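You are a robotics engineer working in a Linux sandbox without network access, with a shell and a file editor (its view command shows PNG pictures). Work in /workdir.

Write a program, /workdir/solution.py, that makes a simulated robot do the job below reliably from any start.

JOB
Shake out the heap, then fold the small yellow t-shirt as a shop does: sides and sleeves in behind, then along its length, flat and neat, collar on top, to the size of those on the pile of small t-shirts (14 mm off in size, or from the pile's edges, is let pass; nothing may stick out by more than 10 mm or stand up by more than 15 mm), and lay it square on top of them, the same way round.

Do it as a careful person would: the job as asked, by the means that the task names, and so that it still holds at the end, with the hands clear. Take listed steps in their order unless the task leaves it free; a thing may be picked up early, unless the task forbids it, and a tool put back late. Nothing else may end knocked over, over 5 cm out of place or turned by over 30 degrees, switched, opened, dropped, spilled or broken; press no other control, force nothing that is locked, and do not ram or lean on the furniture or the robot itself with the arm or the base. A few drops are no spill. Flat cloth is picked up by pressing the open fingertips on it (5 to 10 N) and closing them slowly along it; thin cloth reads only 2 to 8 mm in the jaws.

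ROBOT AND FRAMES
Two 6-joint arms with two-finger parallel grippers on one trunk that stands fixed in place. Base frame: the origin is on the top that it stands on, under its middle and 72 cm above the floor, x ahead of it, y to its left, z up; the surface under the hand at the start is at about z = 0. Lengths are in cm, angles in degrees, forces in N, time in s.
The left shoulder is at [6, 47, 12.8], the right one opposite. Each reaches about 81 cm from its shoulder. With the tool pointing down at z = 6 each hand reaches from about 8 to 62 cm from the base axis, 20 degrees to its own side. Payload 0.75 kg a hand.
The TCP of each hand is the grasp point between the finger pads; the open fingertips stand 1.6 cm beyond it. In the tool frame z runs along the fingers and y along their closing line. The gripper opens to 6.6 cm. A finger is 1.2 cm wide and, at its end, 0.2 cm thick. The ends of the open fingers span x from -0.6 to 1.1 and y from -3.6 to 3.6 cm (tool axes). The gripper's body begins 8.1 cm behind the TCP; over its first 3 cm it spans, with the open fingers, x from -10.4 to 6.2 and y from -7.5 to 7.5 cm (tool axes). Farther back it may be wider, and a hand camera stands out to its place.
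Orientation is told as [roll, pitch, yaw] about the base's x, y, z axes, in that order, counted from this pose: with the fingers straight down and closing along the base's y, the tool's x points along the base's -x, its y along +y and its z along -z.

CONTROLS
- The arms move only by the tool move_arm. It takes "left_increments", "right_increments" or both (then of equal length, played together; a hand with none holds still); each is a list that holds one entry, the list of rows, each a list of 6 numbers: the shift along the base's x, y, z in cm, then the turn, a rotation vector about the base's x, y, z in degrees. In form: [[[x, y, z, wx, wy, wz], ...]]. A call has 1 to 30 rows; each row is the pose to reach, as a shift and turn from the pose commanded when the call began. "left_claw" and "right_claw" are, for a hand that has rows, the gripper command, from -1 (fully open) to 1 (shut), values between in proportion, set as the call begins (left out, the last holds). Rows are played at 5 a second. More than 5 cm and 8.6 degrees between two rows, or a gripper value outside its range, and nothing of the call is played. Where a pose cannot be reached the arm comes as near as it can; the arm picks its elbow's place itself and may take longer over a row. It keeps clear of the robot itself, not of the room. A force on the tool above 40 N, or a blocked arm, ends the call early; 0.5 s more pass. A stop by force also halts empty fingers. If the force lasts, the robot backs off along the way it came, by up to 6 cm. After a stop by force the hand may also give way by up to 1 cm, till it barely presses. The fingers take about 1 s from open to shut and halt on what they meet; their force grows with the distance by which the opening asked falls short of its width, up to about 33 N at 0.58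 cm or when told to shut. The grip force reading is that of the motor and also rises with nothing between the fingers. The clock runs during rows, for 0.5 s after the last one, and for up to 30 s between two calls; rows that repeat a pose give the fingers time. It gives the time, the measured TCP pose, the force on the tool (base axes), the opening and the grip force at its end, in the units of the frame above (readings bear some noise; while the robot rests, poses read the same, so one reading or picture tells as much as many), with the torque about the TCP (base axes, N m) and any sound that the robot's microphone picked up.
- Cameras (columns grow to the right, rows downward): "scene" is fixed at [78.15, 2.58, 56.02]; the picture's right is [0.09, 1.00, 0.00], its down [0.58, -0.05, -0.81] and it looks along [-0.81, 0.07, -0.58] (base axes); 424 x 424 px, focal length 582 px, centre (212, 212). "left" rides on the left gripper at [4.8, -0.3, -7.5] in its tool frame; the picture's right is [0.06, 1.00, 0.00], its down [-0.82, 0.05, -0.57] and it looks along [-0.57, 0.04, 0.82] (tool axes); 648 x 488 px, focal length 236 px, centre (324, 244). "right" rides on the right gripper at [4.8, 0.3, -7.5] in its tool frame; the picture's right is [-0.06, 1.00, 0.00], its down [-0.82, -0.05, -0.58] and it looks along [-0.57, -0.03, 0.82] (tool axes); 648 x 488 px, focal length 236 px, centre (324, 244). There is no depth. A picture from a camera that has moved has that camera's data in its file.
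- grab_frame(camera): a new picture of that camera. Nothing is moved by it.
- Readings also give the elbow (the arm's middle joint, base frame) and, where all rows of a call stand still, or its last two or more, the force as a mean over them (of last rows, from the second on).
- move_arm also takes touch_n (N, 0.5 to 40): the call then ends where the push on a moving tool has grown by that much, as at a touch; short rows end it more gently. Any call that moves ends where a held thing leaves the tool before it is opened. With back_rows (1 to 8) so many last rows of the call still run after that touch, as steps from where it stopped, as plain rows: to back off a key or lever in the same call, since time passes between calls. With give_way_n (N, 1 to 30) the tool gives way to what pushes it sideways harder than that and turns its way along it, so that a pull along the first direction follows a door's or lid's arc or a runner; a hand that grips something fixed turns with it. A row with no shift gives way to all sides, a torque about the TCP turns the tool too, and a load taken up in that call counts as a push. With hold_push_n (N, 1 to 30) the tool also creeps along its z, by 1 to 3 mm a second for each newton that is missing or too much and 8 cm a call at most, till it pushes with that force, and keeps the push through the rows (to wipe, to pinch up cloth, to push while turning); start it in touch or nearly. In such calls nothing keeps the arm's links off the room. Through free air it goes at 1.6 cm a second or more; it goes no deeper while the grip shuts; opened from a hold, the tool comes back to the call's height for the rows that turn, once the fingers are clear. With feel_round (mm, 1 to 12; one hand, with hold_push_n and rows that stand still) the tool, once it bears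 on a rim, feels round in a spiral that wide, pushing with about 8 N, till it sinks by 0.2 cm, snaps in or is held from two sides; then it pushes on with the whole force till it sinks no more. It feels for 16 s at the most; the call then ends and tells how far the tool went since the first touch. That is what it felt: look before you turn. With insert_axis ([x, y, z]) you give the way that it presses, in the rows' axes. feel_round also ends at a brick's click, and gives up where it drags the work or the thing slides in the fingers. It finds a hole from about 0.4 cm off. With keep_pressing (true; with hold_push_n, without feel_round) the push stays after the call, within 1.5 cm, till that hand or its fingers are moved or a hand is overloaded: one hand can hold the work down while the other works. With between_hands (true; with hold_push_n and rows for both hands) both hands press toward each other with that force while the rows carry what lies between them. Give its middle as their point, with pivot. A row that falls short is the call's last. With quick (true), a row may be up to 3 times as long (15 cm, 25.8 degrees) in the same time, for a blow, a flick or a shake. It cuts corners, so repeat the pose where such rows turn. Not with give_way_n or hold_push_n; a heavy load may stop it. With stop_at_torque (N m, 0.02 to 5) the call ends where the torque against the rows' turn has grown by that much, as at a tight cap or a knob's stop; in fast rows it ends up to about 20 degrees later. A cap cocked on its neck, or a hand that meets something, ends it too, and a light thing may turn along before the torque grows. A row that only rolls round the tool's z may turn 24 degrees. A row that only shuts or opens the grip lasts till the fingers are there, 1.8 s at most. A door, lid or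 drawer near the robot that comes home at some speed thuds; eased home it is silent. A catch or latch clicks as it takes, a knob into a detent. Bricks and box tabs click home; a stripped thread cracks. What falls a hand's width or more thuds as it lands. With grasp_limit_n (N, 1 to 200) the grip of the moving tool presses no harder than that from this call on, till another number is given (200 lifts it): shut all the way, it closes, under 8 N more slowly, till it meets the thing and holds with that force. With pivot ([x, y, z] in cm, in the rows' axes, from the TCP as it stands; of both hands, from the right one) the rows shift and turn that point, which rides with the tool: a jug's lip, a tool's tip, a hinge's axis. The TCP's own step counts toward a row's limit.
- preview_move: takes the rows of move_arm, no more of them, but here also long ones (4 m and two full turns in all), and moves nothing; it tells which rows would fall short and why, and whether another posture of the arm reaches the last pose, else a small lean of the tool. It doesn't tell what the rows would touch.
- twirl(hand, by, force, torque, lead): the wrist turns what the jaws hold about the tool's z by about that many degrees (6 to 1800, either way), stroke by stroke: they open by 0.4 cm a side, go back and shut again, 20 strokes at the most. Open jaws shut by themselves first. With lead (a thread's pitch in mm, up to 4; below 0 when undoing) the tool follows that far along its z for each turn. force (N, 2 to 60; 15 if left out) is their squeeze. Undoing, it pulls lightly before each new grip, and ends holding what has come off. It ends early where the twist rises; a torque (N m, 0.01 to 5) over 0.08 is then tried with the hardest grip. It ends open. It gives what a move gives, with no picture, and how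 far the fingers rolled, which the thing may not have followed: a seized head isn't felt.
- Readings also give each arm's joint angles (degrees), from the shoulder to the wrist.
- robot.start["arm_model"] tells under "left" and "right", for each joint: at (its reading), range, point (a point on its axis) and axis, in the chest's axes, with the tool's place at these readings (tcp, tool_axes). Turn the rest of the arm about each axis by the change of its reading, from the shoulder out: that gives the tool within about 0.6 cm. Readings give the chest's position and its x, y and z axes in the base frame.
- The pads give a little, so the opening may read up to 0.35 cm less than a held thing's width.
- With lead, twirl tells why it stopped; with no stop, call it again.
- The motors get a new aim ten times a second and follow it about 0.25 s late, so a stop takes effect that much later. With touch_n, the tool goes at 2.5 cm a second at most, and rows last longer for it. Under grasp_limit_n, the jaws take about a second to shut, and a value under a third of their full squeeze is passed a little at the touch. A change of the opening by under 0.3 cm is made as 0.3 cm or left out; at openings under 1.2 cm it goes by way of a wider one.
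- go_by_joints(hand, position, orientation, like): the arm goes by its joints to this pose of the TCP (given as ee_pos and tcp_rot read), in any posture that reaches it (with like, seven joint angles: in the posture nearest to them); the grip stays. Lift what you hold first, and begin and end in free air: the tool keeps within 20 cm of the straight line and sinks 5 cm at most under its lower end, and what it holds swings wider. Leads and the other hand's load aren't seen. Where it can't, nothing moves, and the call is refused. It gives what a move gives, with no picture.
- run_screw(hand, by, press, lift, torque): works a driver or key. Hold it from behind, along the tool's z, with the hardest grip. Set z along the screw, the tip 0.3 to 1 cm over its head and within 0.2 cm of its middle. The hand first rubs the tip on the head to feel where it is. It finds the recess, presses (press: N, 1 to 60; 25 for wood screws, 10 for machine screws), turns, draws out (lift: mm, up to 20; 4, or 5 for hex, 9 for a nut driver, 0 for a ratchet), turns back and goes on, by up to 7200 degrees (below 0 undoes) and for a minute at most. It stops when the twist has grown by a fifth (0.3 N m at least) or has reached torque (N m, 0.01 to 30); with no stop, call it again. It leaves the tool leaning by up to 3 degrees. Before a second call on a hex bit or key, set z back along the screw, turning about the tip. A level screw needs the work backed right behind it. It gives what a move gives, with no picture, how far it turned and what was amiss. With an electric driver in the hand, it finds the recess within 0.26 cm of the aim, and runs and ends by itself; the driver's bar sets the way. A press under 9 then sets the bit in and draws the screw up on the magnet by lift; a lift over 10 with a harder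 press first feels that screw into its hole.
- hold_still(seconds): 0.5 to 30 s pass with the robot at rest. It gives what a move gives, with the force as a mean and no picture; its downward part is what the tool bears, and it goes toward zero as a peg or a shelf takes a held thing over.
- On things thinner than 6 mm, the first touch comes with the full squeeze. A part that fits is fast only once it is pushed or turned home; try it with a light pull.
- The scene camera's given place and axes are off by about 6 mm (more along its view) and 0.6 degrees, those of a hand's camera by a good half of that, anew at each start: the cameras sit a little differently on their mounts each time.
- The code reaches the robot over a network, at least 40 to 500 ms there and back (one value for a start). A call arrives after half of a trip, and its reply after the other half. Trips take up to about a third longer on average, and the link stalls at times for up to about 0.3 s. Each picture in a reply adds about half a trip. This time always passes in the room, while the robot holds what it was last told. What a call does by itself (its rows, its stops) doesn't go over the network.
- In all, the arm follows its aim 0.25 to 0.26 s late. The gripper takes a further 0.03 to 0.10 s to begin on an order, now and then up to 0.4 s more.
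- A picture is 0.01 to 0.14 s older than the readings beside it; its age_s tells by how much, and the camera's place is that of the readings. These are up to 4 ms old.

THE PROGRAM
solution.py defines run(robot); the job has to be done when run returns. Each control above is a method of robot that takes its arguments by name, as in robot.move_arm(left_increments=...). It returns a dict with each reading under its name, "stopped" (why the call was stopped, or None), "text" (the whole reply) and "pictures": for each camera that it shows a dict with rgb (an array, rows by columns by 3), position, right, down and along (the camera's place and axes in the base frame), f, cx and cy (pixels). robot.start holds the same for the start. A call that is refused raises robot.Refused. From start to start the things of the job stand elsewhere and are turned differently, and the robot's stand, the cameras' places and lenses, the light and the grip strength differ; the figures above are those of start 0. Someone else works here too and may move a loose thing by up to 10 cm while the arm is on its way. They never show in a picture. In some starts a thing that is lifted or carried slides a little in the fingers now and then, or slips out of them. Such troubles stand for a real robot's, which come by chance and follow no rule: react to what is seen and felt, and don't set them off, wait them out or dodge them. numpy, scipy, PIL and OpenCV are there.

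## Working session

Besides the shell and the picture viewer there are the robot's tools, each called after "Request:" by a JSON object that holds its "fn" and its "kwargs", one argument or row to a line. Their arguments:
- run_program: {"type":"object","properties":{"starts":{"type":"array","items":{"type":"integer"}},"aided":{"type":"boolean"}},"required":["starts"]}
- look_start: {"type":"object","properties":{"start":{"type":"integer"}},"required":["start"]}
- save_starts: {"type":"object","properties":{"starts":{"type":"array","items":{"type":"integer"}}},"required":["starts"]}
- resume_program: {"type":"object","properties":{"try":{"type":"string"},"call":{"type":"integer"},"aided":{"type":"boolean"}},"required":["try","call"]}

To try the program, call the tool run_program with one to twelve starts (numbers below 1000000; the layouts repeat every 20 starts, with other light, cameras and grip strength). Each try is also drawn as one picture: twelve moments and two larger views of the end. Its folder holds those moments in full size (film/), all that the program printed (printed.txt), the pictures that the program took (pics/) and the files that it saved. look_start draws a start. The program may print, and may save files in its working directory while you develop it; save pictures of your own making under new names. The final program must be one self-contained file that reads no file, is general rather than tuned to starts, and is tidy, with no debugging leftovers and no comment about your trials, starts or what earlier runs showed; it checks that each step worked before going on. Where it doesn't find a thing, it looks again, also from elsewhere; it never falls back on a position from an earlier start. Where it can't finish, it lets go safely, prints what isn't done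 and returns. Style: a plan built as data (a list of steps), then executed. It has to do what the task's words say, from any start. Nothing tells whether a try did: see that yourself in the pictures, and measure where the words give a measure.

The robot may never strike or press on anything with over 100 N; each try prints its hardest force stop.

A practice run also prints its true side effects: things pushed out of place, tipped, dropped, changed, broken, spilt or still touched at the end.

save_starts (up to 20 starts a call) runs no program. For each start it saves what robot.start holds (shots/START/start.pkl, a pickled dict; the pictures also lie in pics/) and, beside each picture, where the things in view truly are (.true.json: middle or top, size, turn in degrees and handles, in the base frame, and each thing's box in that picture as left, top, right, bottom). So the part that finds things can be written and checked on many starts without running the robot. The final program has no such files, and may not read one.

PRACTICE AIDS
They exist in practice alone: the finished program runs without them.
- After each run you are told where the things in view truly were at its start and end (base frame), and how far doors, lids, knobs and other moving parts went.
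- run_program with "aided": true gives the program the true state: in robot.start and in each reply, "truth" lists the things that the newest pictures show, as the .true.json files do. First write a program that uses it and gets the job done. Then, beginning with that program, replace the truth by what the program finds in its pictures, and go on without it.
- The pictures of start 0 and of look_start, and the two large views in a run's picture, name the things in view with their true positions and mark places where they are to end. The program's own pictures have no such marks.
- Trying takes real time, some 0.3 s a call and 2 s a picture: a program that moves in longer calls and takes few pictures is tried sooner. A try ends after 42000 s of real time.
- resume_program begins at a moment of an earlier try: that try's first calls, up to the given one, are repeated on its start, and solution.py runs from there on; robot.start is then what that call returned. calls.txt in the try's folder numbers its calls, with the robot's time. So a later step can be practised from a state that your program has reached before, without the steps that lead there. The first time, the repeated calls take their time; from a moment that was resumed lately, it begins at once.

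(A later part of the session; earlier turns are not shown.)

```bash
cd /workdir && sed -n 1,480p solution.py
```

```text
"""Shakes out the small yellow t-shirt, folds it as a shop does and lays it on the pile.

Both hands shake the shirt until it lies flat and face up, tuck its sides in behind, and lift the strip by its middle
so that it doubles up on the pile. For that the pile is slid to where both hands reach it, and back afterwards.
The steps are listed in PLAN, at the end. Lengths are in cm and angles in degrees, in the base frame.
"""
import contextlib
import itertools
from typing import NamedTuple

import cv2
import numpy as np
from scipy.ndimage import (binary_fill_holes, distance_transform_edt, gaussian_filter1d, map_coordinates,
                           maximum_filter1d, minimum_filter1d)
from scipy.optimize import least_squares
from scipy.spatial import cKDTree
from scipy.spatial.transform import Rotation

# ---------------------------------------------------------------- geometry

HANDS = ("left", "right")
SIDE = {"left": 1, "right": -1}
OTHER = {"left": "right", "right": "left"}
SHOULDER = {hand: np.array([6.0, 47.0 * SIDE[hand], 12.8]) for hand in HANDS}
UPPER_ARM, FOREARM, WRIST_TO_TIP, TCP_TO_TIP = 30.6, 30.0, 21.6, 1.6
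FULL_GAP = 6.6
UP = np.array([0.0, 0.0, 1.0])


def norm(v):
    return np.sqrt(np.square(v).sum(-1))


def unit(v):
    return np.asarray(v, float) / np.maximum(norm(v), 1e-9)[..., None]


def dot(a, b):
    return (a * b).sum(-1)


def cross(a, b):
    return a[..., [1, 2, 0]] * b[..., [2, 0, 1]] - a[..., [2, 0, 1]] * b[..., [1, 2, 0]]


def at(point, z=0.0):
    """The point at height z over or under the given one."""
    return np.array([point[0], point[1], z], float)


def heading(degrees):
    angle = np.radians(degrees)
    return np.array([np.cos(angle), np.sin(angle), 0 * angle]).T


def azimuth(v):
    return np.degrees(np.arctan2(v[1], v[0]))


def wrap(degrees):
    return (degrees + 180) % 360 - 180


def turn(vector):
    """Rotation matrix of a rotation vector in degrees."""
    return cv2.Rodrigues(np.radians(np.asarray(vector, float)))[0]


def turn_between(a, b):
    return Rotation.from_matrix(b @ a.T).as_rotvec(degrees=True)


def attitude(yaw, lean=0.0, toward=None):
    """The fingers turned by yaw, their tips leaning toward an azimuth (the yaw, if none is given)."""
    return turn(lean * heading((yaw if toward is None else toward) - 90)) @ turn(yaw * UP)


class Pose(NamedTuple):
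    """The point between the fingertips, and the hand's turn from pointing straight down."""
    tip: np.ndarray
    rot: np.ndarray

    @property
    def tcp(self):
        return self.tip + TCP_TO_TIP * self.rot[:, 2]

    def shifted(self, by):
        return Pose(self.tip + by, self.rot)

    def toward(self, other, part):
        return Pose(self.tip + part * (other.tip - self.tip),
                    turn(part * turn_between(self.rot, other.rot)) @ self.rot)


def outward(hand, point):
    """Azimuth of a point as seen from the hand's shoulder."""
    return azimuth(at(point) - SHOULDER[hand])


def joint_lines(hand, pose):
    """A point on each of the six joint axes and its direction, from the shoulder out. Takes many poses at once."""
    shoulder, along = SHOULDER[hand], -pose.rot[..., 2]
    wrist = pose.tip - WRIST_TO_TIP * along
    reach, span = unit(wrist - shoulder), np.clip(norm(wrist - shoulder), 5, UPPER_ARM + FOREARM - 0.01)[..., None]
    across = unit(cross(UP, reach))
    ahead = (UPPER_ARM ** 2 + span ** 2 - FOREARM ** 2) / (2 * span)
    elbow = shoulder + ahead * reach + np.sqrt(UPPER_ARM ** 2 - ahead ** 2) * cross(reach, across)
    forearm = unit(wrist - elbow)
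    hinge = unit(cross(forearm, along))
    return [(shoulder, UP), (shoulder, across), (elbow, across), (wrist, forearm), (wrist, hinge), (wrist, along)]


def bends(hand, pose):
    """The angles of the shoulder's lifting joint and of the elbow."""
    _, (shoulder, across), (elbow, _), (_, forearm) = joint_lines(hand, pose)[:4]
    pitches = [np.degrees(np.arctan2(cross(UP, link) @ across, link[2])) for link in (elbow - shoulder, forearm)]
    return np.diff(pitches, prepend=0)


def displaced(lines, offsets, point, rot):
    """Where a frame on the hand gets to when each joint is turned by its offset."""
    for (origin, axis), offset in zip(lines[::-1], offsets[::-1]):
        step = turn(axis * offset)
        point, rot = origin + step @ (point - origin), step @ rot
    return point, rot


# Balls (x, y, z, radius) round the fingers, their rail, the camera, the motor and the wrist, from the fingertips.
HAND_BALLS = np.array([[0, 0, 1.5, 1.5], [0, -2, 6.5, 2.6], [0, 2, 6.5, 2.6], [0, -5, 11.2, 3.4], [0, 5, 11.2, 3.4],
                       [-3, 0, 12, 4], [7, 0, 13, 4.6], [0, 0, 17, 4], [0, 0, 21.6, 4.5]])
FOREARM_BALLS = np.linspace(0.2, 1, 5)[:, None]
RADII = np.r_[HAND_BALLS[:, 3], np.full(len(FOREARM_BALLS), 4.0)]
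TOWEL_RAIL = np.array([[56.5, 25.7, 35], [62, 27.7, 35]])  # The end of the rail that reaches over the table.


def arm_balls(hand, pose):
    """The middles of balls that cover the hand and the forearm."""
    (elbow, _), (wrist, _) = joint_lines(hand, pose)[2:4]
    return np.concatenate([pose.tip + HAND_BALLS[:, :3] @ pose.rot.swapaxes(-1, -2),
                           wrist[..., None, :] + FOREARM_BALLS * (elbow - wrist)[..., None, :]], -2)


def room_between(poses):
    a, b = (arm_balls(hand, poses[hand]) for hand in HANDS)
    return (norm(a[..., None, :] - b[..., None, :, :]) - RADII[:, None] - RADII).min((-1, -2))


def wrist_roll(hand, pose):
    hinge = joint_lines(hand, pose)[4][1]
    return np.degrees(np.arctan2(dot(hinge, pose.rot[..., 0]), dot(hinge, pose.rot[..., 1])))


def in_reach(hand, pose, spare=1.0):
    """Whether the arm gets there with its wrist bent and clear of the table, the post, the wall, the rail and itself."""
    _, (shoulder, across), (elbow, _), (wrist, forearm), (_, hinge), (_, along) = joint_lines(hand, pose)
    bend = np.degrees(np.arccos(np.clip(dot(forearm, along), -1, 1)))
    balls, body = arm_balls(hand, pose), slice(3, len(HAND_BALLS))
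    own_arm = [at(shoulder, 4)] + [shoulder + part * (elbow - shoulder)[..., None, :] for part in np.arange(0, 1, 0.2)]
    margins = [norm(wrist - shoulder) - 14, 59.8 - norm(wrist - shoulder), (elbow[..., 2] - 24) / 1.5,
               (bend - 12) / 6, (121 - bend) / 4, (dot(hinge, across) + 0.5) / 0.3,
               (dot(hinge, pose.rot[..., 1]) + 0.98) / 0.05, SHOULDER["left"][1] + 2.5 - elbow[..., 1],
               (balls[..., body, 2] - RADII[body]).min(-1),
               (norm(balls[..., :2]) - RADII - np.where(balls[..., 2] < 10, 4.0, 2.5)).min(-1),
               *((norm(balls[..., body, :] - spot) - RADII[body]).min(-1) - 5 for spot in (*own_arm, *TOWEL_RAIL))]
    return np.min(margins, 0) > spare


# ---------------------------------------------------------------- cameras

CELL = 0.25
MAP_ORIGIN = np.array([-4.0, -68.0])
MAP = np.stack(np.meshgrid(np.arange(MAP_ORIGIN[0], 74, CELL), np.arange(MAP_ORIGIN[1], 50, CELL), [0.0],
                           indexing="ij"), -1)[:, :, 0]
# How far each camera's data may be off: six joint offsets, then the mount's shift and turn.
SPREAD = {"left": np.array([1.2, 0.5, 0.5, 3, 3, 3, 0.25, 0.25, 0.25, 0.3, 0.3, 0.3]),
          "right": np.array([1.2, 0.5, 0.5, 3, 3, 3, 0.25, 0.25, 0.25, 0.3, 0.3, 0.3]),
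          "scene": np.array([0.5, 0.5, 0.8, 0.5, 0.5, 0.5])}

# Corners round one finger, from its tip.
FINGER = np.array([[-0.6, 0, 0], [0.6, 0, 0], [-0.6, 0.3, 0], [-1.6, 0, 7], [1.4, 0, 7], [-1.9, 4.5, 6], [1.4, 4.5, 6],
                   [-2, 5, 9], [3, 0, 9]])


def blur(image, sigma):
    return cv2.GaussianBlur(np.asarray(image, np.float32), (0, 0), sigma)


def disc(radius):
    return cv2.getStructuringElement(cv2.MORPH_ELLIPSE, (2 * radius + 1, 2 * radius + 1))


def grown(mask, radius):
    return cv2.dilate(mask.astype(np.uint8), disc(radius)) > 0


def shrunk(mask, radius):
    return cv2.erode(mask.astype(np.uint8), disc(radius)) > 0


def largest(mask):
    count, labels, stats, _ = cv2.connectedComponentsWithStats(mask.astype(np.uint8))
    return labels == 1 + stats[1:, cv2.CC_STAT_AREA].argmax() if count > 1 else mask


class View:
    """One picture, its camera's place, and what each pixel shows by its colour."""

    def __init__(self, camera, picture, reading=None, gap=FULL_GAP, table_colour=None):
        self.camera, self.rgb, self.focal, self.reading, self.gap = camera, picture["rgb"], picture["f"], reading, gap
        self.centre = np.array([picture["cx"], picture["cy"]]) - 0.5
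        axes = np.array([picture["right"], picture["down"], picture["along"]]).T
        self.told = np.array(picture["position"], float), Rotation.from_matrix(axes).as_matrix()
        self.place, self.axes = self.told
        self.lines = joint_lines(camera, reading) if camera in HANDS else []
        self.light = np.log(self.rgb.sum(2, dtype=np.float32) + 30)
        self._sort_colours(table_colour)

    def _sort_colours(self, known):
        """Colours are judged against the table's, which takes out the camera's cast and exposure."""
        smooth = blur(self.rgb, 0.8) + 3
        red, green, blue = np.log(smooth).transpose(2, 0, 1)
        warm, gold, level = red - green, green - blue, smooth.sum(2)
        rows, columns = np.indices(level.shape)
        rays = self.rays(np.stack([columns, rows], -1))
        spots = self.place + rays * (self.place[2] / np.maximum(-rays[..., 2:], 1e-3))
        table = (abs(spots[..., 0] - 35) < 30) & (abs(spots[..., 1] + 5) < 50) & (warm + gold > 0.25) & (level > 130)
        if known:
            table &= (abs(warm - known[0]) < 0.12) & (abs(gold - known[1] - 1.5 * (warm - known[0])) < 0.1)
        if table.sum() < 2000:
            self.table_colour = known or [np.median(a) for a in (warm, gold, level)]
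        else:
            self.table_colour = [np.median(a[table]) for a in (warm, gold, level)]
        warm0, gold0, level0 = self.table_colour
        self.tint = (gold - gold0) - 1.5 * (warm - warm0)
        self.pale = (gold0 + warm0) - (gold + warm)
        self.level = level / level0
        glaring = smooth[..., 1] > 240  # Overexposed cloth looks paler than it is.
        self.yellow = (self.tint > 0.23) & (self.pale < np.where(glaring, 0.6, 0.35)) & (self.level > 0.2)
        self.white = (self.pale > 0.4) & (self.level > 0.7) & ~self.yellow
        self.petal = (self.tint < -0.25) & (self.level > 0.3)
        self.wood = shrunk((abs(self.tint) < 0.2) & (abs(self.pale) < 0.4) & (self.level > 0.35), 2)

    def correct(self, error):
        (place, axes), self.error = self.told, error
        self.place, self.axes = displaced(self.lines, error[:-6], place + axes @ error[-6:-3], axes @ turn(error[-3:]))

    def open_pixels(self):
        """The pixels that the camera's own fingers leave free."""
        fingers = np.zeros(self.light.shape, np.uint8)
        if self.reading:
            tip, rot = displaced(self.lines, self.error[:-6], *self.reading)
            for side in (1, -1):
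                corners = tip + ((FINGER + [0, self.gap / 2, 0]) * [1, side, 1]) @ rot.T
                cv2.fillConvexPoly(fingers, cv2.convexHull(self.pixels(corners).astype(np.int32)), 1)
        return ~grown(fingers, 9)

    def rays(self, pixels):
        flat = (pixels - self.centre) / self.focal
        return np.concatenate([flat, np.ones_like(flat[..., :1])], -1) @ self.axes.T

    def spots(self, pixels, z=0.0):
        rays = self.rays(pixels)
        return self.place + rays * ((z - self.place[2]) / rays[..., 2:])

    def pixels(self, points):
        local = (points - self.place) @ self.axes
        return self.centre + self.focal * local[..., :2] / np.maximum(local[..., 2:], 1e-2)

    def sample(self, image, points):
        """The values that an image of this view has at a grid of points; zero outside of the view."""
        where = np.clip(self.pixels(points), -9, 9999).astype(np.float32)
        return cv2.remap(np.asarray(image, np.float32), where, None, cv2.INTER_LINEAR)


def feature_matches(views):
    """Pairs of pixels that show the same spot of the room, for the pairs of views of one hand."""
    sift = cv2.SIFT_create(2000, contrastThreshold=0.01)
    found = [sift.detectAndCompute(cv2.cvtColor(view.rgb, cv2.COLOR_RGB2GRAY), None) for view in views]
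    matches = []
    for (a, (keys_a, marks_a)), (b, (keys_b, marks_b)) in itertools.combinations(zip(views, found), 2):
        if a.camera != b.camera or min(len(keys_a), len(keys_b)) < 25:
            continue
        pairs = np.array([keys_a[best.queryIdx].pt + keys_b[best.trainIdx].pt
                          for best, second in cv2.BFMatcher().knnMatch(marks_a, marks_b, k=2)
                          if best.distance < 0.75 * second.distance]).reshape(-1, 4) - 0.25
        pairs = pairs[norm(pairs[:, :2] - pairs[:, 2:]) > 3]
        if len(pairs) < 25:
            continue
        _, agree = cv2.findEssentialMat((pairs[:, :2] - a.centre) / a.focal, (pairs[:, 2:] - b.centre) / b.focal,
                                        np.eye(3), cv2.RANSAC, 0.999, 1 / a.focal)
        if agree is not None and np.count_nonzero(agree) >= 22:
            pairs = pairs[agree.ravel() > 0]
            matches.append((a, b, pairs[::1 + len(pairs) // 150]))
    return matches


def grain_map(view):
    """The table's grain as seen from straight above, and where the view shows it."""
    shown = (view.sample(view.wood, MAP) > 0.5) & (norm(MAP - at(view.place)) < 1.7 * view.place[2])
    light = view.sample(blur(view.light, 0.8), MAP) * shown
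    fine, coarse = (blur(light, sigma) / (blur(shown, sigma) + 1e-4) for sigma in (0.7, 2.5))
    shown = shrunk(shown, 3)
    return np.clip(fine - coarse, -0.05, 0.05) * shown, shown


def grain_matches(views, search, half=14):
    """Pairs of pixels that show the same spot of the table, each with a weight for either direction."""
    matches = []
    grains = [grain_map(view) for view in views]
    wide = half + search
    for (a, (grain_a, shown_a)), (b, (grain_b, shown_b)) in itertools.combinations(zip(views, grains), 2):
        shared = cv2.blur(np.float32(shown_a & shown_b), (2 * half + 1, 2 * half + 1))
        rows = []
        for i, j in wide + 18 * np.argwhere(shared[wide:-wide:18, wide:-wide:18] > 0.97):
            score = cv2.matchTemplate(grain_b[i - wide:i + wide + 1, j - wide:j + wide + 1],
                                      grain_a[i - half:i + half + 1, j - half:j + half + 1], cv2.TM_CCOEFF_NORMED)
            u, v = np.unravel_index(score.argmax(), score.shape)
            if score[u, v] < 0.55 or min(u, v) == 0 or max(u, v) == 2 * search:
                continue
            peak = score[u - 1:u + 2, v - 1:v + 2].astype(float)
            slope = np.array([peak[2, 1] - peak[0, 1], peak[1, 2] - peak[1, 0]]) / 2
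            skew = (peak[0, 2] + peak[2, 0] - peak[2, 2] - peak[0, 0]) / 4
            curve = np.array([[2 * peak[1, 1] - peak[2, 1] - peak[0, 1], skew],
                              [skew, 2 * peak[1, 1] - peak[1, 2] - peak[1, 0]]])
            sharpness, directions = np.linalg.eigh(curve)
            if sharpness[0] > 1e-6:
                shift = np.clip(np.linalg.solve(curve, slope), -1, 1) + [u - search, v - search]
                weight = (directions * np.sqrt(sharpness / sharpness[1]) * [0.5, 1]).T
                rows.append(np.r_[a.pixels(MAP[i, j]), b.pixels(MAP[i, j] + at(shift * CELL)), weight.ravel()])
        if len(rows) > 3:
            matches.append((a, b, np.array(rows)))
    return matches


def fit_camera_errors(views):
    """The errors that make all views agree, and for each hand how many spots of the table bear them out."""
    def errors(scaled):
        return {name: part * SPREAD[name] for name, part in zip(SPREAD, np.split(scaled, [12, 24]))}

    def off_line(a, b, pairs):
        rays_a, rays_b, base = a.rays(pairs[:, :2]), b.rays(pairs[:, 2:]), b.place - a.place
        plane_a, plane_b = np.cross(base, rays_a), np.cross(base, rays_b)
        scale = np.hypot(norm(plane_b @ a.axes[:, :2]), norm(plane_a @ b.axes[:, :2]))
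        return a.focal * (rays_a * plane_b).sum(1) / scale

    def off_spot(a, b, rows):
        apart = (a.spots(rows[:, :2]) - b.spots(rows[:, 2:4]))[:, :2]
        return np.einsum("nij,nj->ni", rows[:, 4:].reshape(-1, 2, 2), apart) / 0.1

    def misfit(scaled):
        for view in views:
            view.correct(errors(scaled)[view.camera])
        off = np.concatenate([[0.0]] + [off_line(*m) for m in features] + [off_spot(*m).ravel() for m in grain])
        return np.r_[off / (1 + off ** 2) ** 0.4, 1.5 * scaled]

    features, grain, scaled = feature_matches(views), [], np.zeros(30)
    for search in (0, 12, 6):
        if search:
            grain = grain_matches(views, search)
        scaled = least_squares(misfit, scaled, max_nfev=30, ftol=1e-4).x
        misfit(scaled)
    support = {hand: sum(int((norm(off_spot(*m)) < 1).sum()) for m in grain if hand in (m[0].camera, m[1].camera))
               for hand in HANDS}
    return errors(scaled), support


# ---------------------------------------------------------------- arms

SAG = 1.1  # A hand that has borne on something hangs lower by this much once it is free.
FRICTION = np.array([0.7, 0.4])  # Degrees by which the shoulder and the elbow stay behind their command.
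MOST_ROWS, LONGEST_ROW = 30, np.array([4.95, 8.5])


class Setback(Exception):
    """A step did not work out."""


class Spoilt(Setback):
    """The shirt does not lie as it should and has to be shaken out again."""


def spaced(stations, step, turn_step):
    """The stations ({hand: pose}) with as many put in between as it takes to keep to these steps."""
    rows = stations[:1]
    for station in stations[1:]:
        legs = {hand: (pose, station.get(hand, pose)) for hand, pose in rows[-1].items()}
        count = max(max(norm(b.tcp - a.tcp) / step, norm(turn_between(a.rot, b.rot)) / turn_step) for a, b in legs.values())
        rows += [{hand: a.toward(b, part) for hand, (a, b) in legs.items()} for part in np.linspace(0, 1, int(count) + 2)[1:]]
    return rows


class Arms:
    """Moves the fingertips to true poses, making up for friction and for the errors that the cameras have shown."""

    def __init__(self, robot):
        self.robot, self.state = robot, robot.start
        self.errors = {name: 0 * spread for name, spread in SPREAD.items()}
        self.command = {hand: self.reading(hand) for hand in HANDS}
        self.aim = dict(self.command)
        self.leads = dict.fromkeys(HANDS, 0 * FRICTION)
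        self.table_colours = {}

    def reading(self, hand):
        rot = Rotation.from_euler("xyz", self.state[hand + "_tcp_rot"], degrees=True).as_matrix()
        return Pose(np.array(self.state[hand + "_ee_pos"]) - TCP_TO_TIP * rot[:, 2], rot)

    def pose(self, hand):
        reading = self.reading(hand)
        return Pose(*displaced(joint_lines(hand, reading), self.errors[hand][:6], *reading))

    def gap(self, hand):
        return self.state[hand + "_finger_gap"]

    def look(self, camera, picture=None):
        picture = picture or self.robot.grab_frame(camera=camera)["pictures"][camera]
        hand = (self.reading(camera), self.gap(camera)) if camera in HANDS else ()
        view = View(camera, picture, *hand, table_colour=self.table_colours.get(camera))
        self.table_colours.setdefault(camera, view.table_colour)
        view.correct(self.errors[camera])
        return view

    def led(self, hand, pose, offsets=0):
        return Pose(*displaced(joint_lines(hand, pose), np.r_[0, self.leads[hand], 0, 0, 0] - offsets, *pose))

    def steer(self, hand, pose):
        """The command that brings the hand on from its last aim to this pose."""
        change = bends(hand, pose) - bends(hand, self.aim[hand])
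        self.leads[hand] = np.clip(self.leads[hand] + 2.5 * change, -FRICTION, FRICTION)
        self.aim[hand], self.command[hand] = pose, self.led(hand, pose, self.errors[hand][:6])
        return self.command[hand]

    def play(self, paths, gaps=None, **options):
        """Plays one pose a row for each hand; gaps are the finger openings to set at the start."""
        rows = {hand: [self.command[hand]] + [self.steer(hand, pose) for pose in path] for hand, path in paths.items()}
        rows = spaced([dict(zip(rows, row)) for row in zip(*rows.values())], *LONGEST_ROW * (3 if "quick" in options else 1))
        for first in range(0, len(rows) - 1, MOST_ROWS):
            start, *played = rows[first:first + MOST_ROWS + 1]
            call = {hand + "_claw": float(1 - 2 * gap / FULL_GAP) for hand, gap in (gaps or {}).items() if hand in paths}
            for hand, pose in start.items():
                call[hand + "_increments"] = [[np.r_[row[hand].tcp - pose.tcp, turn_between(pose.rot, row[hand].rot)].tolist()
                                               for row in played]]
            self.state = self.robot.move_arm(**call, **options)
            arrived = not self.state["stopped"] and all(norm(self.reading(hand).tip - pose.tip) < 5
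                                                        for hand, pose in played[-1].items())
            if self.state["stopped"] or "hold_push_n" in options:
                self.leads.update(dict.fromkeys(paths, 0 * FRICTION))
                self.take_stock(*paths, sag=SAG)
            elif not arrived or "out of reach" in self.state["text"]:
                self.take_stock(*paths)
            if not arrived:
                return False
        return True

    def take_stock(self, *hands, sag=0.0):
        """Counts the next move from where these hands have got to, which makes up for their trailing."""
        for hand in hands:
            self.command[hand] = self.led(hand, self.reading(hand)).shifted(-sag * UP)
            self.aim[hand] = self.pose(hand).shifted(-sag * UP)

    def move(self, *stations, gaps=None, step=4.0, rest=0):
        """Goes through stations ({hand: pose}) on straight lines, by step cm a row at the most."""
        options = {"quick": True} if step > LONGEST_ROW[0] else {}
        start = {hand: self.aim[hand] for station in stations for hand in station}
        rows = spaced([start, *stations], step, 20 if options else 7)
        return self.play({hand: [row[hand] for row in rows[1:] + rows[-1:] * rest] for hand in start}, gaps, **options)


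# ---------------------------------------------------------------- the shirt as seen from above

# The shirt's pattern: how far each place is from the middle line, and how far down from the collar.
NAPE, NECK, SEAM, CUFF_TOP, CUFF_END = (0, 1.2), (4.4, 0), (11.2, 3.3), (20.0, 10.2), (16.2, 16.0)
ARMPIT, HEM_CORNER, HEM_MIDDLE = (12.4, 14.8), (12.7, 34.2), (0, 34.6)
HALF_PATTERN = np.array([NAPE, NECK, SEAM, CUFF_TOP, CUFF_END, ARMPIT, HEM_CORNER, HEM_MIDDLE], float)
PATTERN = np.r_[HALF_PATTERN, HALF_PATTERN[-2:0:-1] * [-1, 1]]
PACE = 0.5


class Frame(NamedTuple):
    """Where a shirt lies: the point between the collar's two tips, and the azimuth from hem to collar."""
    origin: np.ndarray
```

```bash
cd /workdir && sed -n 795,1215p solution.py
```

```text
    keeps_lean: bool = False  # Pinched cloth turns with the fingers, so a hand that rights itself spreads it.


def corner_grip(corner):
    return Grip(corner.point + 1.3 * corner.inward, azimuth(corner.inward) + 90, 45)


def wish(tip, spin=0.0, lean=0.0, toward=0.0):
    """A place for the fingertips, with the hand's turn from its stance: the yaw and lean in which it carries."""
    return Pose(tip, attitude(spin, lean, toward))


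def strain(hand, stance, wishes):
    """By how many degrees, on average, the hand has to lean away from the wishes to reach them."""
    fits = [in_reach(hand, Pose(tip, LEAN_TURNS @ rot @ attitude(*stance))) for tip, rot in wishes]
    return np.where(fits, norm(LEANS), 180).min(1).mean()


def holds(hand, grip, wishes):
    """The ways in which a hand can make a grip and then follow the wishes, as (cost, stance, pose)."""
    spins = np.array([0] + [azimuth(rot[:, 0]) + outward(hand, grip.point) - outward(hand, tip) for tip, rot in wishes])
    for off, flip in itertools.product(np.arange(-grip.play, grip.play + 1, 15), (-90, 90)):
        yaw = grip.line + off + flip
        roll = abs(wrap(yaw - outward(hand, grip.point)) + spins).max()
        for lean in (0, 10, -10, 20, -20, 30, -28, 40):
            lowest_corner = attitude(yaw, lean) @ [np.interp(lean, [-10, 0, 10, 40], [0.6, 0, -0.6, -1.0]), 0, 0]
            pose, stance = Pose(at(grip.point) - lowest_corner, attitude(yaw, lean)), (yaw, lean * grip.keeps_lean)
            if roll < 160 and in_reach(hand, pose) and in_reach(hand, pose.shifted(HOVER * UP), 0.5):
                cost = abs(off) / 30 + abs(lean) / 40 + (lean / 30) ** 2 + (roll / 125) ** 4
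                yield cost + (strain(hand, stance, wishes) if grip.keeps_lean else 0), stance, pose


def above(pose):
    return pose.shifted(HOVER * UP + 5 * pose.rot[:, 2])


def eased(station, before=None):
    """The same places with the hands leaning just enough for reach and room, and no wrist unwound since before."""
    poses, fits = {**PARK, **station}, dict.fromkeys(HANDS, np.array([0]))
    for hand, (tip, rot) in station.items():
        leaning = Pose(tip, LEAN_TURNS @ rot)
        rolled = wrist_roll(hand, leaning) - wrist_roll(hand, (before or station)[hand])
        fits[hand] = np.flatnonzero(in_reach(hand, leaning) & (abs(rolled) < 170))
    for some in (slice(1), slice(30), slice(0, 150, 3), slice(0, None, 7)):
        pairs = dict(zip(HANDS, np.ix_(*(fits[hand][some] for hand in HANDS))))
        room = room_between({hand: Pose(tip, LEAN_TURNS[pairs[hand]] @ rot) for hand, (tip, rot) in poses.items()})
        if (room > 1).any():
            cost = np.where(room > 1, sum(norm(LEANS[pairs[hand]]) ** 2 for hand in HANDS), np.inf)
            best = dict(zip(HANDS, np.unravel_index(cost.argmin(), cost.shape)))
            return {hand: Pose(tip, LEAN_TURNS[fits[hand][some][best[hand]]] @ rot) for hand, (tip, rot) in station.items()}
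    raise Setback("a place is out of reach")


def passable(start, end):
    longest = max(norm(pose.tip - start[hand].tip) for hand, pose in end.items())
    steps = [{hand: start[hand].toward(pose, part) for hand, pose in end.items()}
             for part in np.linspace(0, 1, 4 + int(longest / 8))]
    return (all(room_between({**PARK, **step}) > 0 and all(in_reach(*item, 0) for item in step.items())
                for step in steps[1:-1])
            and all(abs(np.diff([wrist_roll(hand, step[hand]) for step in steps])).max() < 180 for hand in end))


def midway(hand, start, end):
    """The pose half way, with the wrist rolled the way round that its joint allows."""
    pose = start.toward(end, 0.5)
    roll = (wrist_roll(hand, start) + wrist_roll(hand, end)) / 2
    return Pose(pose.tip, pose.rot @ attitude(roll - wrist_roll(hand, pose)))


def way(start, end, halvings=3):
    """Stations that lead from start to end."""
    if passable(start, end):
        return [end]
    if not halvings:
        raise Setback("the way is blocked")
    middle = eased({hand: midway(hand, start[hand], pose) for hand, pose in end.items()})
    return way(start, middle, halvings - 1) + way(middle, end, halvings - 1)


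def route_poses(start, stances, wishes):
    stations = [start]
    for wished in wishes:
        end = eased({hand: Pose(tip, rot @ attitude(*stances[hand])) for hand, (tip, rot) in wished.items()}, stations[-1])
        stations += way(stations[-1], end)
    return stations[1:]


class Hold(NamedTuple):
    """For each hand its grip, its stance, and the pose in which it pinches."""
    grips: dict
    stances: dict
    poses: dict


def choose_hold(grips, route):
    """Which hand makes which grip, and how, so that the route (a function of {hand: grip}) can be gone after it."""
    options = []
    for order in itertools.permutations(HANDS, len(grips)):
        shares = dict(zip(order, grips))
        if wishes := route(shares):
            for choice in itertools.product(*(holds(hand, grip, [wished[hand] for wished in wishes])
                                              for hand, grip in shares.items())):
                cost = sum(cost - SIDE[hand] * pose.tip[1] / 20 for hand, (cost, _, pose) in zip(order, choice))
                options.append((cost, shares, choice))
    tried = set()
    for _, shares, choice in sorted(options, key=lambda option: option[0]):
        stances, poses = ({hand: hold[k] for hand, hold in zip(shares, choice)} for k in (1, 2))
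        if len(tried) < 40 and tuple(stances.items()) not in tried and room_between({**PARK, **poses}) > 1:
            tried.add(tuple(stances.items()))
            with contextlib.suppress(Setback):
                way(PARK, eased({hand: above(pose) for hand, pose in poses.items()}))
                last = route_poses(poses, stances, route(shares))[-1]
                way(PARK, eased({hand: above(pose) for hand, pose in last.items()}))
                return Hold(shares, stances, poses)
    raise Setback("the hands cannot get at the cloth there")


def viewpoints(target, slant, bearing, distance=30):
    """Poses of the right hand whose camera sees the target past the fingers, from that side; the easiest first."""
    sight = -np.cos(np.radians(slant)) * UP - np.sin(np.radians(slant)) * heading(bearing)
    poses = []
    for yaw in range(0, 360, 15):
        rot = attitude(yaw, slant, bearing + 180) @ attitude(0, -50)
        poses.append(Pose(target - distance * sight - rot @ CAMERA_PLACE, rot))
    return sorted((pose for pose in poses if in_reach("right", pose, 2)),
                  key=lambda pose: -pose.rot[2, 2] - 0.2 * pose.rot[:, 0] @ heading(outward("right", pose.tip)))


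def outline_shift(patch, closer, point):
    """By how much a closer look shows the outline round a point shifted, and how ill it fits even so."""
    apart = norm(patch.outline - at(point))
    near = (apart < apart.min() + 4) & (on_map(shrunk(closer.seen, 3), patch.outline) > 0.5)
    if near.sum() < 6:
        return np.zeros(3), 0.0
    shifts = np.array([(x, y, 0) for x, y in itertools.product(np.arange(-1.5, 1.51, 0.1), repeat=2)])
    misfits = np.minimum(abs(on_map(closer.depth, patch.outline[near] + shifts[:, None])), 1.5).mean(1)
    best = np.argmin(misfits + 0.08 * norm(shifts))
    # A straight piece of outline tells nothing about a shift along it.
    telling, axes = np.linalg.eigh(patch.normals[near].T @ patch.normals[near] / near.sum())
    return axes @ ((telling > 0.12) * (shifts[best] @ axes)), misfits[best]


class Hands(Arms):
    """Pinches cloth, carries it along a route and lets go."""

    def __init__(self, robot):
        super().__init__(robot)
        self.stances, self.taken_at, self.station = {}, {}, {}

    def park(self):
        stations = [PARK]
        with contextlib.suppress(Setback):
            stations = way(self.aim, PARK)
        if any(norm(self.aim[hand].tip - PARK[hand].tip) > 2 for hand in HANDS):
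            self.move(*stations, step=10, rest=1, gaps=dict.fromkeys(HANDS, FULL_GAP))

    def survey(self, z=0.3):
        self.park()
        return Cloth([self.look(hand) for hand in HANDS], z)

    def look_from(self, target, slant, bearing):
        for pose in viewpoints(target, slant, bearing)[:8]:
            with contextlib.suppress(Setback):
                way(PARK, {"right": pose})
                self.go(*way(self.aim, {"right": pose}), step=10, rest=1, gaps={"right": FULL_GAP})
                break
        return self.look("right")

    def take(self, cloth, hold, floor=0.0, flat=True):
        """Makes the grips of a hold after a close look at each, and tries them with a short lift."""
        poses = {hand: pose.shifted(floor * UP) for hand, pose in hold.poses.items()}
        self.go(*way(self.aim, {**PARK, **eased({hand: above(pose) for hand, pose in poses.items()})}),
                {hand: pose.shifted((HOVER + cloth.z - floor) * UP) for hand, pose in poses.items()},
                step=10, rest=1, gaps={hand: grip.gap for hand, grip in hold.grips.items()})
        self.stances, self.taken_at, self.station = hold.stances, {}, hold.poses
        for hand, grip in hold.grips.items():
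            self.take_stock(hand)
            shift, misfit = outline_shift(cloth.patch, Cloth([self.look(hand)], cloth.z).patch, grip.point)
            if misfit > (0.8 if flat else 1.4):
                raise Setback("the shirt is no longer where it was seen")
            if flat and misfit < 0.3:
                poses[hand] = poses[hand].shifted(shift)
        self.go(*({hand: pose.shifted(z * UP) for hand, pose in poses.items()} for z in (0.9, 0.1)), step=3)
        for gaps in None, dict.fromkeys(poses, 0):  # The fingers have to bear on the cloth before they begin to shut.
            self.play({hand: [self.aim[hand]] * 3 for hand in poses}, gaps, hold_push_n=PINCH_FORCE)
        self.check_hold()
        self.taken_at = {hand: self.pose(hand) for hand in poses}
        self.go({hand: self.aim[hand].shifted((SAG + 2.5) * UP) for hand in poses}, step=1.9, rest=1)
        self.check_hold()

    def go(self, *stations, **options):
        if not self.move(*stations, **options):
            raise Setback(self.state["stopped"] or "a hand did not get to its place")

    def check_hold(self):
        if any(self.gap(hand) < EMPTY_GAP for hand in self.stances):
            raise Setback("the cloth is not in the fingers")

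    def carry(self, wishes, **options):
        stations = route_poses(self.station, self.stances, wishes)
        self.station = stations[-1]
        self.go(*stations, **options)
        self.check_hold()

    def let_go(self, brush=None, gap=3.0):
        """Opens the fingers, brushes them along to the wished places to lay the pinched ends down, and draws back."""
        ends = {hand: self.aim[hand] for hand in self.stances}
        clear = {hand: pose.shifted(HOVER * UP) for hand, pose in ends.items()}
        with contextlib.suppress(Setback):
            ends = route_poses(self.station, self.stances, [brush])[-1] if brush else ends
            clear = eased({hand: above(pose) for hand, pose in ends.items()})
        paths = {hand: [self.aim[hand].toward(end, part) for part in (0.1, 0.4, 1)]
                 + [end.toward(clear[hand], part) for part in (0.25, 0.6, 1)] for hand, end in ends.items()}
        if paths:
            self.play(paths, dict.fromkeys(paths, gap), quick=True)
        self.stances = {}

    def put_down(self):
        """Brings what is still held down: where it was taken if that is near, else drawn out over the free table."""
        holding = [hand for hand in self.stances if hand in self.taken_at and self.gap(hand) > EMPTY_GAP]
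        carried = [self.aim[hand].tip - self.taken_at[hand].tip for hand in holding]
        if any(shift[2] > 26 or norm(at(shift)) > 15 for shift in carried):
            half = np.array([0, min(norm(self.aim["left"].tip - self.aim["right"].tip) / 2, 9), 0])
            drawn = np.mean([SIDE[hand] for hand in holding]) * half
            wishes = [{hand: wish(at(self.aim[hand].tip, max(self.aim[hand].tip[2], 24))) for hand in self.stances}]
            wishes += [{hand: wish(MIDDLE + shift + SIDE[hand] * half) for hand in self.stances}
                       for shift in ((-6, 0, 38) - drawn, (12, 0, 2) + drawn)]
            with contextlib.suppress(Setback):
                self.move(*route_poses(self.aim, self.stances, wishes))
        elif holding:
            self.move({hand: pose.shifted(UP) for hand, pose in self.taken_at.items()})
        self.let_go()
        if low := {hand: pose.shifted(9 * UP) for hand, pose in self.aim.items() if pose.tip[2] < 5}:
            self.move(low)


# ---------------------------------------------------------------- sliding the pile

TURN_DRAG = 27.0
PUSH_HEIGHT, PUSH_RIDE = 1.05, 0.35  # A hand that pushes toward its own shoulder rides higher by PUSH_RIDE.
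PUSH_TWIST = 4.5  # Degrees by which the wrist yields to a push across the arm.
FOOT_ROOM, SHOULDER_ROOM = 14.3, 10.5  # How far the pile and a pushing hand stay from the axis of the arm's stand.
# The arcs to choose from: quarter turns from the collar's direction to the hand's, length, turn, and slant to the hand.
ARCS = np.array([arc for arc in itertools.product(range(4), np.arange(1.25, 32, 1.25), range(-50, 51, 5), (-8, 0, 8))
                 if abs(arc[2]) < 4.5 * arc[1]])
EFFORTS = 1.5 + ARCS[:, 1] / np.where(ARCS[:, 0] == 2, 7, 40) + (ARCS[:, 2] / ARCS[:, 1] / 6) ** 2 + abs(ARCS[:, 3]) / 25
RIM = np.array(list(itertools.product((-1, 0, 1), repeat=2))) * (PILE_WIDTH, PILE_LENGTH) / 2


class Push(NamedTuple):
    """Two fingertips, held square to one side of the pile, slide it along an arc."""
    pile: Box
    quarter: int
    length: float
    spin: float
    slant: float

    def after(self, part=1.0):
        """The pile after so much of the way. Takes many arcs at once."""
        chord = part * self.length * np.sinc(part * self.spin / 360)
        course = heading(self.pile.up + 90 * self.quarter + self.slant + part * self.spin / 2)
        return self.pile._replace(centre=self.pile.centre + (chord * course.T).T, up=self.pile.up + part * self.spin)

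    def touch(self, part, back):
        """Where the fingertips stand when they are so far back from the pile, and the azimuth in which they face it."""
        pile = self.after(part)
        facing, depth = pile.up + 90 * self.quarter, pile.width if self.quarter % 2 else pile.length
        lever = TURN_DRAG * np.radians(self.spin) / self.length + depth / 2 * np.radians(self.slant)
        return pile.centre - (depth / 2 + back) * heading(facing) + lever * heading(facing - 90), facing


def push_poses(push):
    """A hand, its way to the pile, and its stations: low before the pile, along the arc, back from it and up."""
    for lean, hand, flip in itertools.product((22, 15), HANDS[::-1], (0, 180)):
        def pose(part, back, z):
            tip, facing = push.touch(part, back)
            ahead, across, _ = heading(facing - outward(hand, tip))
            return Pose(at(tip, z + PUSH_RIDE * ahead), attitude(facing + flip - PUSH_TWIST * across, lean, facing))

        def fits(pose):
            room = norm((arm_balls(hand, pose) - SHOULDER[hand])[:, :2]) - RADII
            return room[:len(HAND_BALLS)].min() > SHOULDER_ROOM and in_reach(hand, pose)

        poses = [pose(0, 3.5, 13), pose(0, 3, 4), pose(0, 2.5, PUSH_HEIGHT),
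                 *(pose(part, 0, PUSH_HEIGHT) for part in np.linspace(0, 1, 7)), pose(1, 2.5, 1.5), pose(1, 5, 13)]
        if all(map(fits, poses)) and all(passable({hand: a}, {hand: b}) for a, b in zip(poses, poses[1:])):
            with contextlib.suppress(Setback):
                way(PARK, {hand: poses[-1]})
                return hand, way(PARK, {hand: poses[0]}), [{hand: p} for p in poses[1:]]
    return None


def room_for(pile, shirt):
    """How far the pile stays from the patch of the shirt on the table, if there is one."""
    return -np.max([on_map(shirt.depth, pile.frame.point(place)) for place in RIM], 0) if shirt else np.inf


def crowding(pile):
    """By how much the pile is too near to the right arm's stand."""
    return np.maximum(FOOT_ROOM - pile.beyond(SHOULDER["right"]), 0)


def next_push(pile, misfit, shirt, barred):
    """The first of the one or two pushes that do most against the misfit (a function of piles) with the least effort."""
    def costs(pile):
        ends = Push(pile, *ARCS.T).after()
        free = (abs(ends.centre[:, :2] - (35, -29)) < (13, 19)).all(1) & (room_for(ends, shirt) > 3) & (crowding(ends) < 0.3)
        return np.where(free, EFFORTS + misfit(ends), np.inf)

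    def possible(push):
        return (not shirt or on_map(shirt.depth, push.touch(0, 3)[0]) < -1) and push_poses(push)

    plans, direct = [], costs(pile)
    for k in np.flatnonzero(np.isfinite(direct) & ~np.isin(ARCS[:, 0], barred)):
        first = Push(pile, *ARCS[k])
        plans.append((direct[k], first))
        if first.slant == 0:
            for then, arcs in zip(np.split(costs(first.after()), 4), np.split(ARCS, 4)):
                plans.append((EFFORTS[k] + then.min(), first, Push(first.after(), *arcs[then.argmin()])))
    for _, *pushes in sorted(plans, key=lambda plan: plan[0])[:3000]:
        if all(map(possible, pushes)):
            return pushes[0]
    raise Setback("no hand can slide the pile")


def out_of_hand(pile):
    """By how much the pile stands too far for the left hand, or too near to the trunk for the right one."""
    stretch = np.maximum(*(norm(pile.frame.point((4.5, down)) - at(SHOULDER["left"])) for down in (-9, 9.5)))
    return np.maximum(stretch - 68.3, 2 * (21 - pile.frame.point((-5.8, 9.5))[..., 0]))


def unhandiness(pile):
    """How ill the pile stands for laying the shirt on it."""
    beyond = out_of_hand(pile)
    return (np.maximum(beyond, -2.5) / 2 + 3 * (beyond > 0) + np.interp(pile.centre[..., 0], (31, 36, 48), (0, 0.3, 12))
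            + (wrap(pile.up - 18) / 22) ** 4)


def hindrance(pile):
    """How far the pile stands from a place beside the work area."""
    return norm((pile.centre - (33, -32, 0)) / (9, 6, 1))


def displacement(pile, home):
    """How far the pile is out of its place; under 1 it is back."""
    return norm(np.stack([norm(pile.centre - home.centre) / 3.6, wrap(pile.up - home.up) / 21, crowding(pile) / 2.1], -1))


# ---------------------------------------------------------------- the routes of the hands

class Lay(NamedTuple):
    """How a hanging shirt is drawn out on the table."""
    end: np.ndarray  # Where the hands let go.
    course: float
    run: float
    lean: float = 0.0
    brush: tuple = (0.0, 1.4)  # How much farther the opened fingers go, and at which height.

    @property
    def line(self):
        """The azimuth from the right hand to the left one."""
        return (self.course + 120) % 180 - 30


AWAY = Lay(at((46.5, 4.5), 1.3), 0, 30)
SIDEWAYS = Lay(at((27, -5.5), 1.0), -90, 21.5, 20, (4.5, 0.4))
INWARD = Lay(at((14, 3), 1.2), 192, 35, 20, (1.5, 1.3))
END_DROP, HEM_DROP, HEM_SPAN, WIDEST_SPAN = 28, 33, 23.5, 36
FOLDING_PLACE = Frame(at((47.05, 6.4)), 12.0)
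# How far from the middle line the right (-1) and the left (1) side are creased, at the collar and at the hem.
# The creases run together, so that the lower half stays hidden behind the upper one.
CREASES = {-1: (6.85, 6.3), 1: (6.95, 6.05)}
SIDE_LIFTS = {-1: (13.0, 9.3), 1: (12.0, 8.3)}
LIFT_INSET, LIFT_GAP, LIFT_STRETCH, UPPER_HALF = 1.4, 6.5, 1.4, 17.4
BULGE = 0.15  # The side that is folded last bulges, which shifts the middle of the shirt to the left.
TUCK, LAYING_LEAN = 22, 25  # The fingertips turn toward each other by TUCK, which keeps the hanging halves narrow.


class Hang:
    """A shirt that hangs from both hands by its drop."""

    def __init__(self, grips, drop, span=None):
        self.points, self.drop = {hand: grip.point for hand, grip in grips.items()}, drop
        apart = self.points["left"] - self.points["right"]
        self.line, self.span = 90 + wrap(azimuth(apart) - 90), span or min(norm(apart) - 2, WIDEST_SPAN)

    def held(self, middle, z, line, slack=0.0, lean=0.0, toward=0.0):
        return {hand: wish(at(middle + SIDE[hand] * (self.span - slack) / 2 * heading(line), z),
                           line - self.line, lean, toward) for hand in HANDS}

    def lift(self, middle=MIDDLE, line=90):
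        start, spin = np.mean(list(self.points.values()), 0), line - self.line
        return [{hand: wish(at(point + 0.2 * (middle - start), 7)) for hand, point in self.points.items()},
                self.held((start + middle) / 2, self.drop / 2 + 7, self.line + 0.3 * spin, 1),
                self.held(middle, self.drop + 3, self.line + 0.7 * spin), self.held(middle, self.drop + 5, line)]

    def lay(self, lay):
        """The last station is where the opened fingers brush to."""
        stations = ((lay.run, self.drop + 2.5, 0, 0), (lay.run - 0.5, min(self.drop, lay.run), 0, 0),
                    (6, lay.end[2] + 2.7, 0.5, 0.7), (0, lay.end[2], 1, 1), (-lay.brush[0], lay.brush[1], 1, 1))
        return [self.held(lay.end - back * heading(lay.course), z, lay.line, slack, part * lay.lean, lay.course + 180)
                for back, z, slack, part in stations]


def showing_places(hang, stances, scene):
    """Where to hang the shirt so that the scene camera sees its lower end past the arms; the best first."""
    found = []
    for x, y, line in itertools.product((24, 30, 36, 42), (0, 6, 12), (70, 90, 110)):
        with contextlib.suppress(Setback):
            poses = eased({hand: Pose(tip, rot @ attitude(*stances[hand]))
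                           for hand, (tip, rot) in hang.held(at((x, y)), hang.drop + 5, line).items()})
            targets = np.array([(x, y, z) + side * heading(line) for z in (2, 22) for side in (-5, 5)])
            sight = np.linspace(targets, scene.place, 25).reshape(-1, 1, 3)
            clear = min((norm(sight - arm_balls(*item)) - RADII).min() for item in poses.items())
            inside = (scene.centre - abs(scene.pixels(targets) - scene.centre)).min()
            square = abs(unit(at(scene.place - (x, y, 0))) @ heading(line + 90))
            detour = norm(at((x, y)) - MIDDLE) / 40 + abs(line - 90) / 150
            found.append((min(clear, 4) / 4 + min(inside, 20) / 30 + 2 * min(square, 0.8) - detour, at((x, y)), line))
    return [place[1:] for place in sorted(found, key=lambda place: -place[0])]
```

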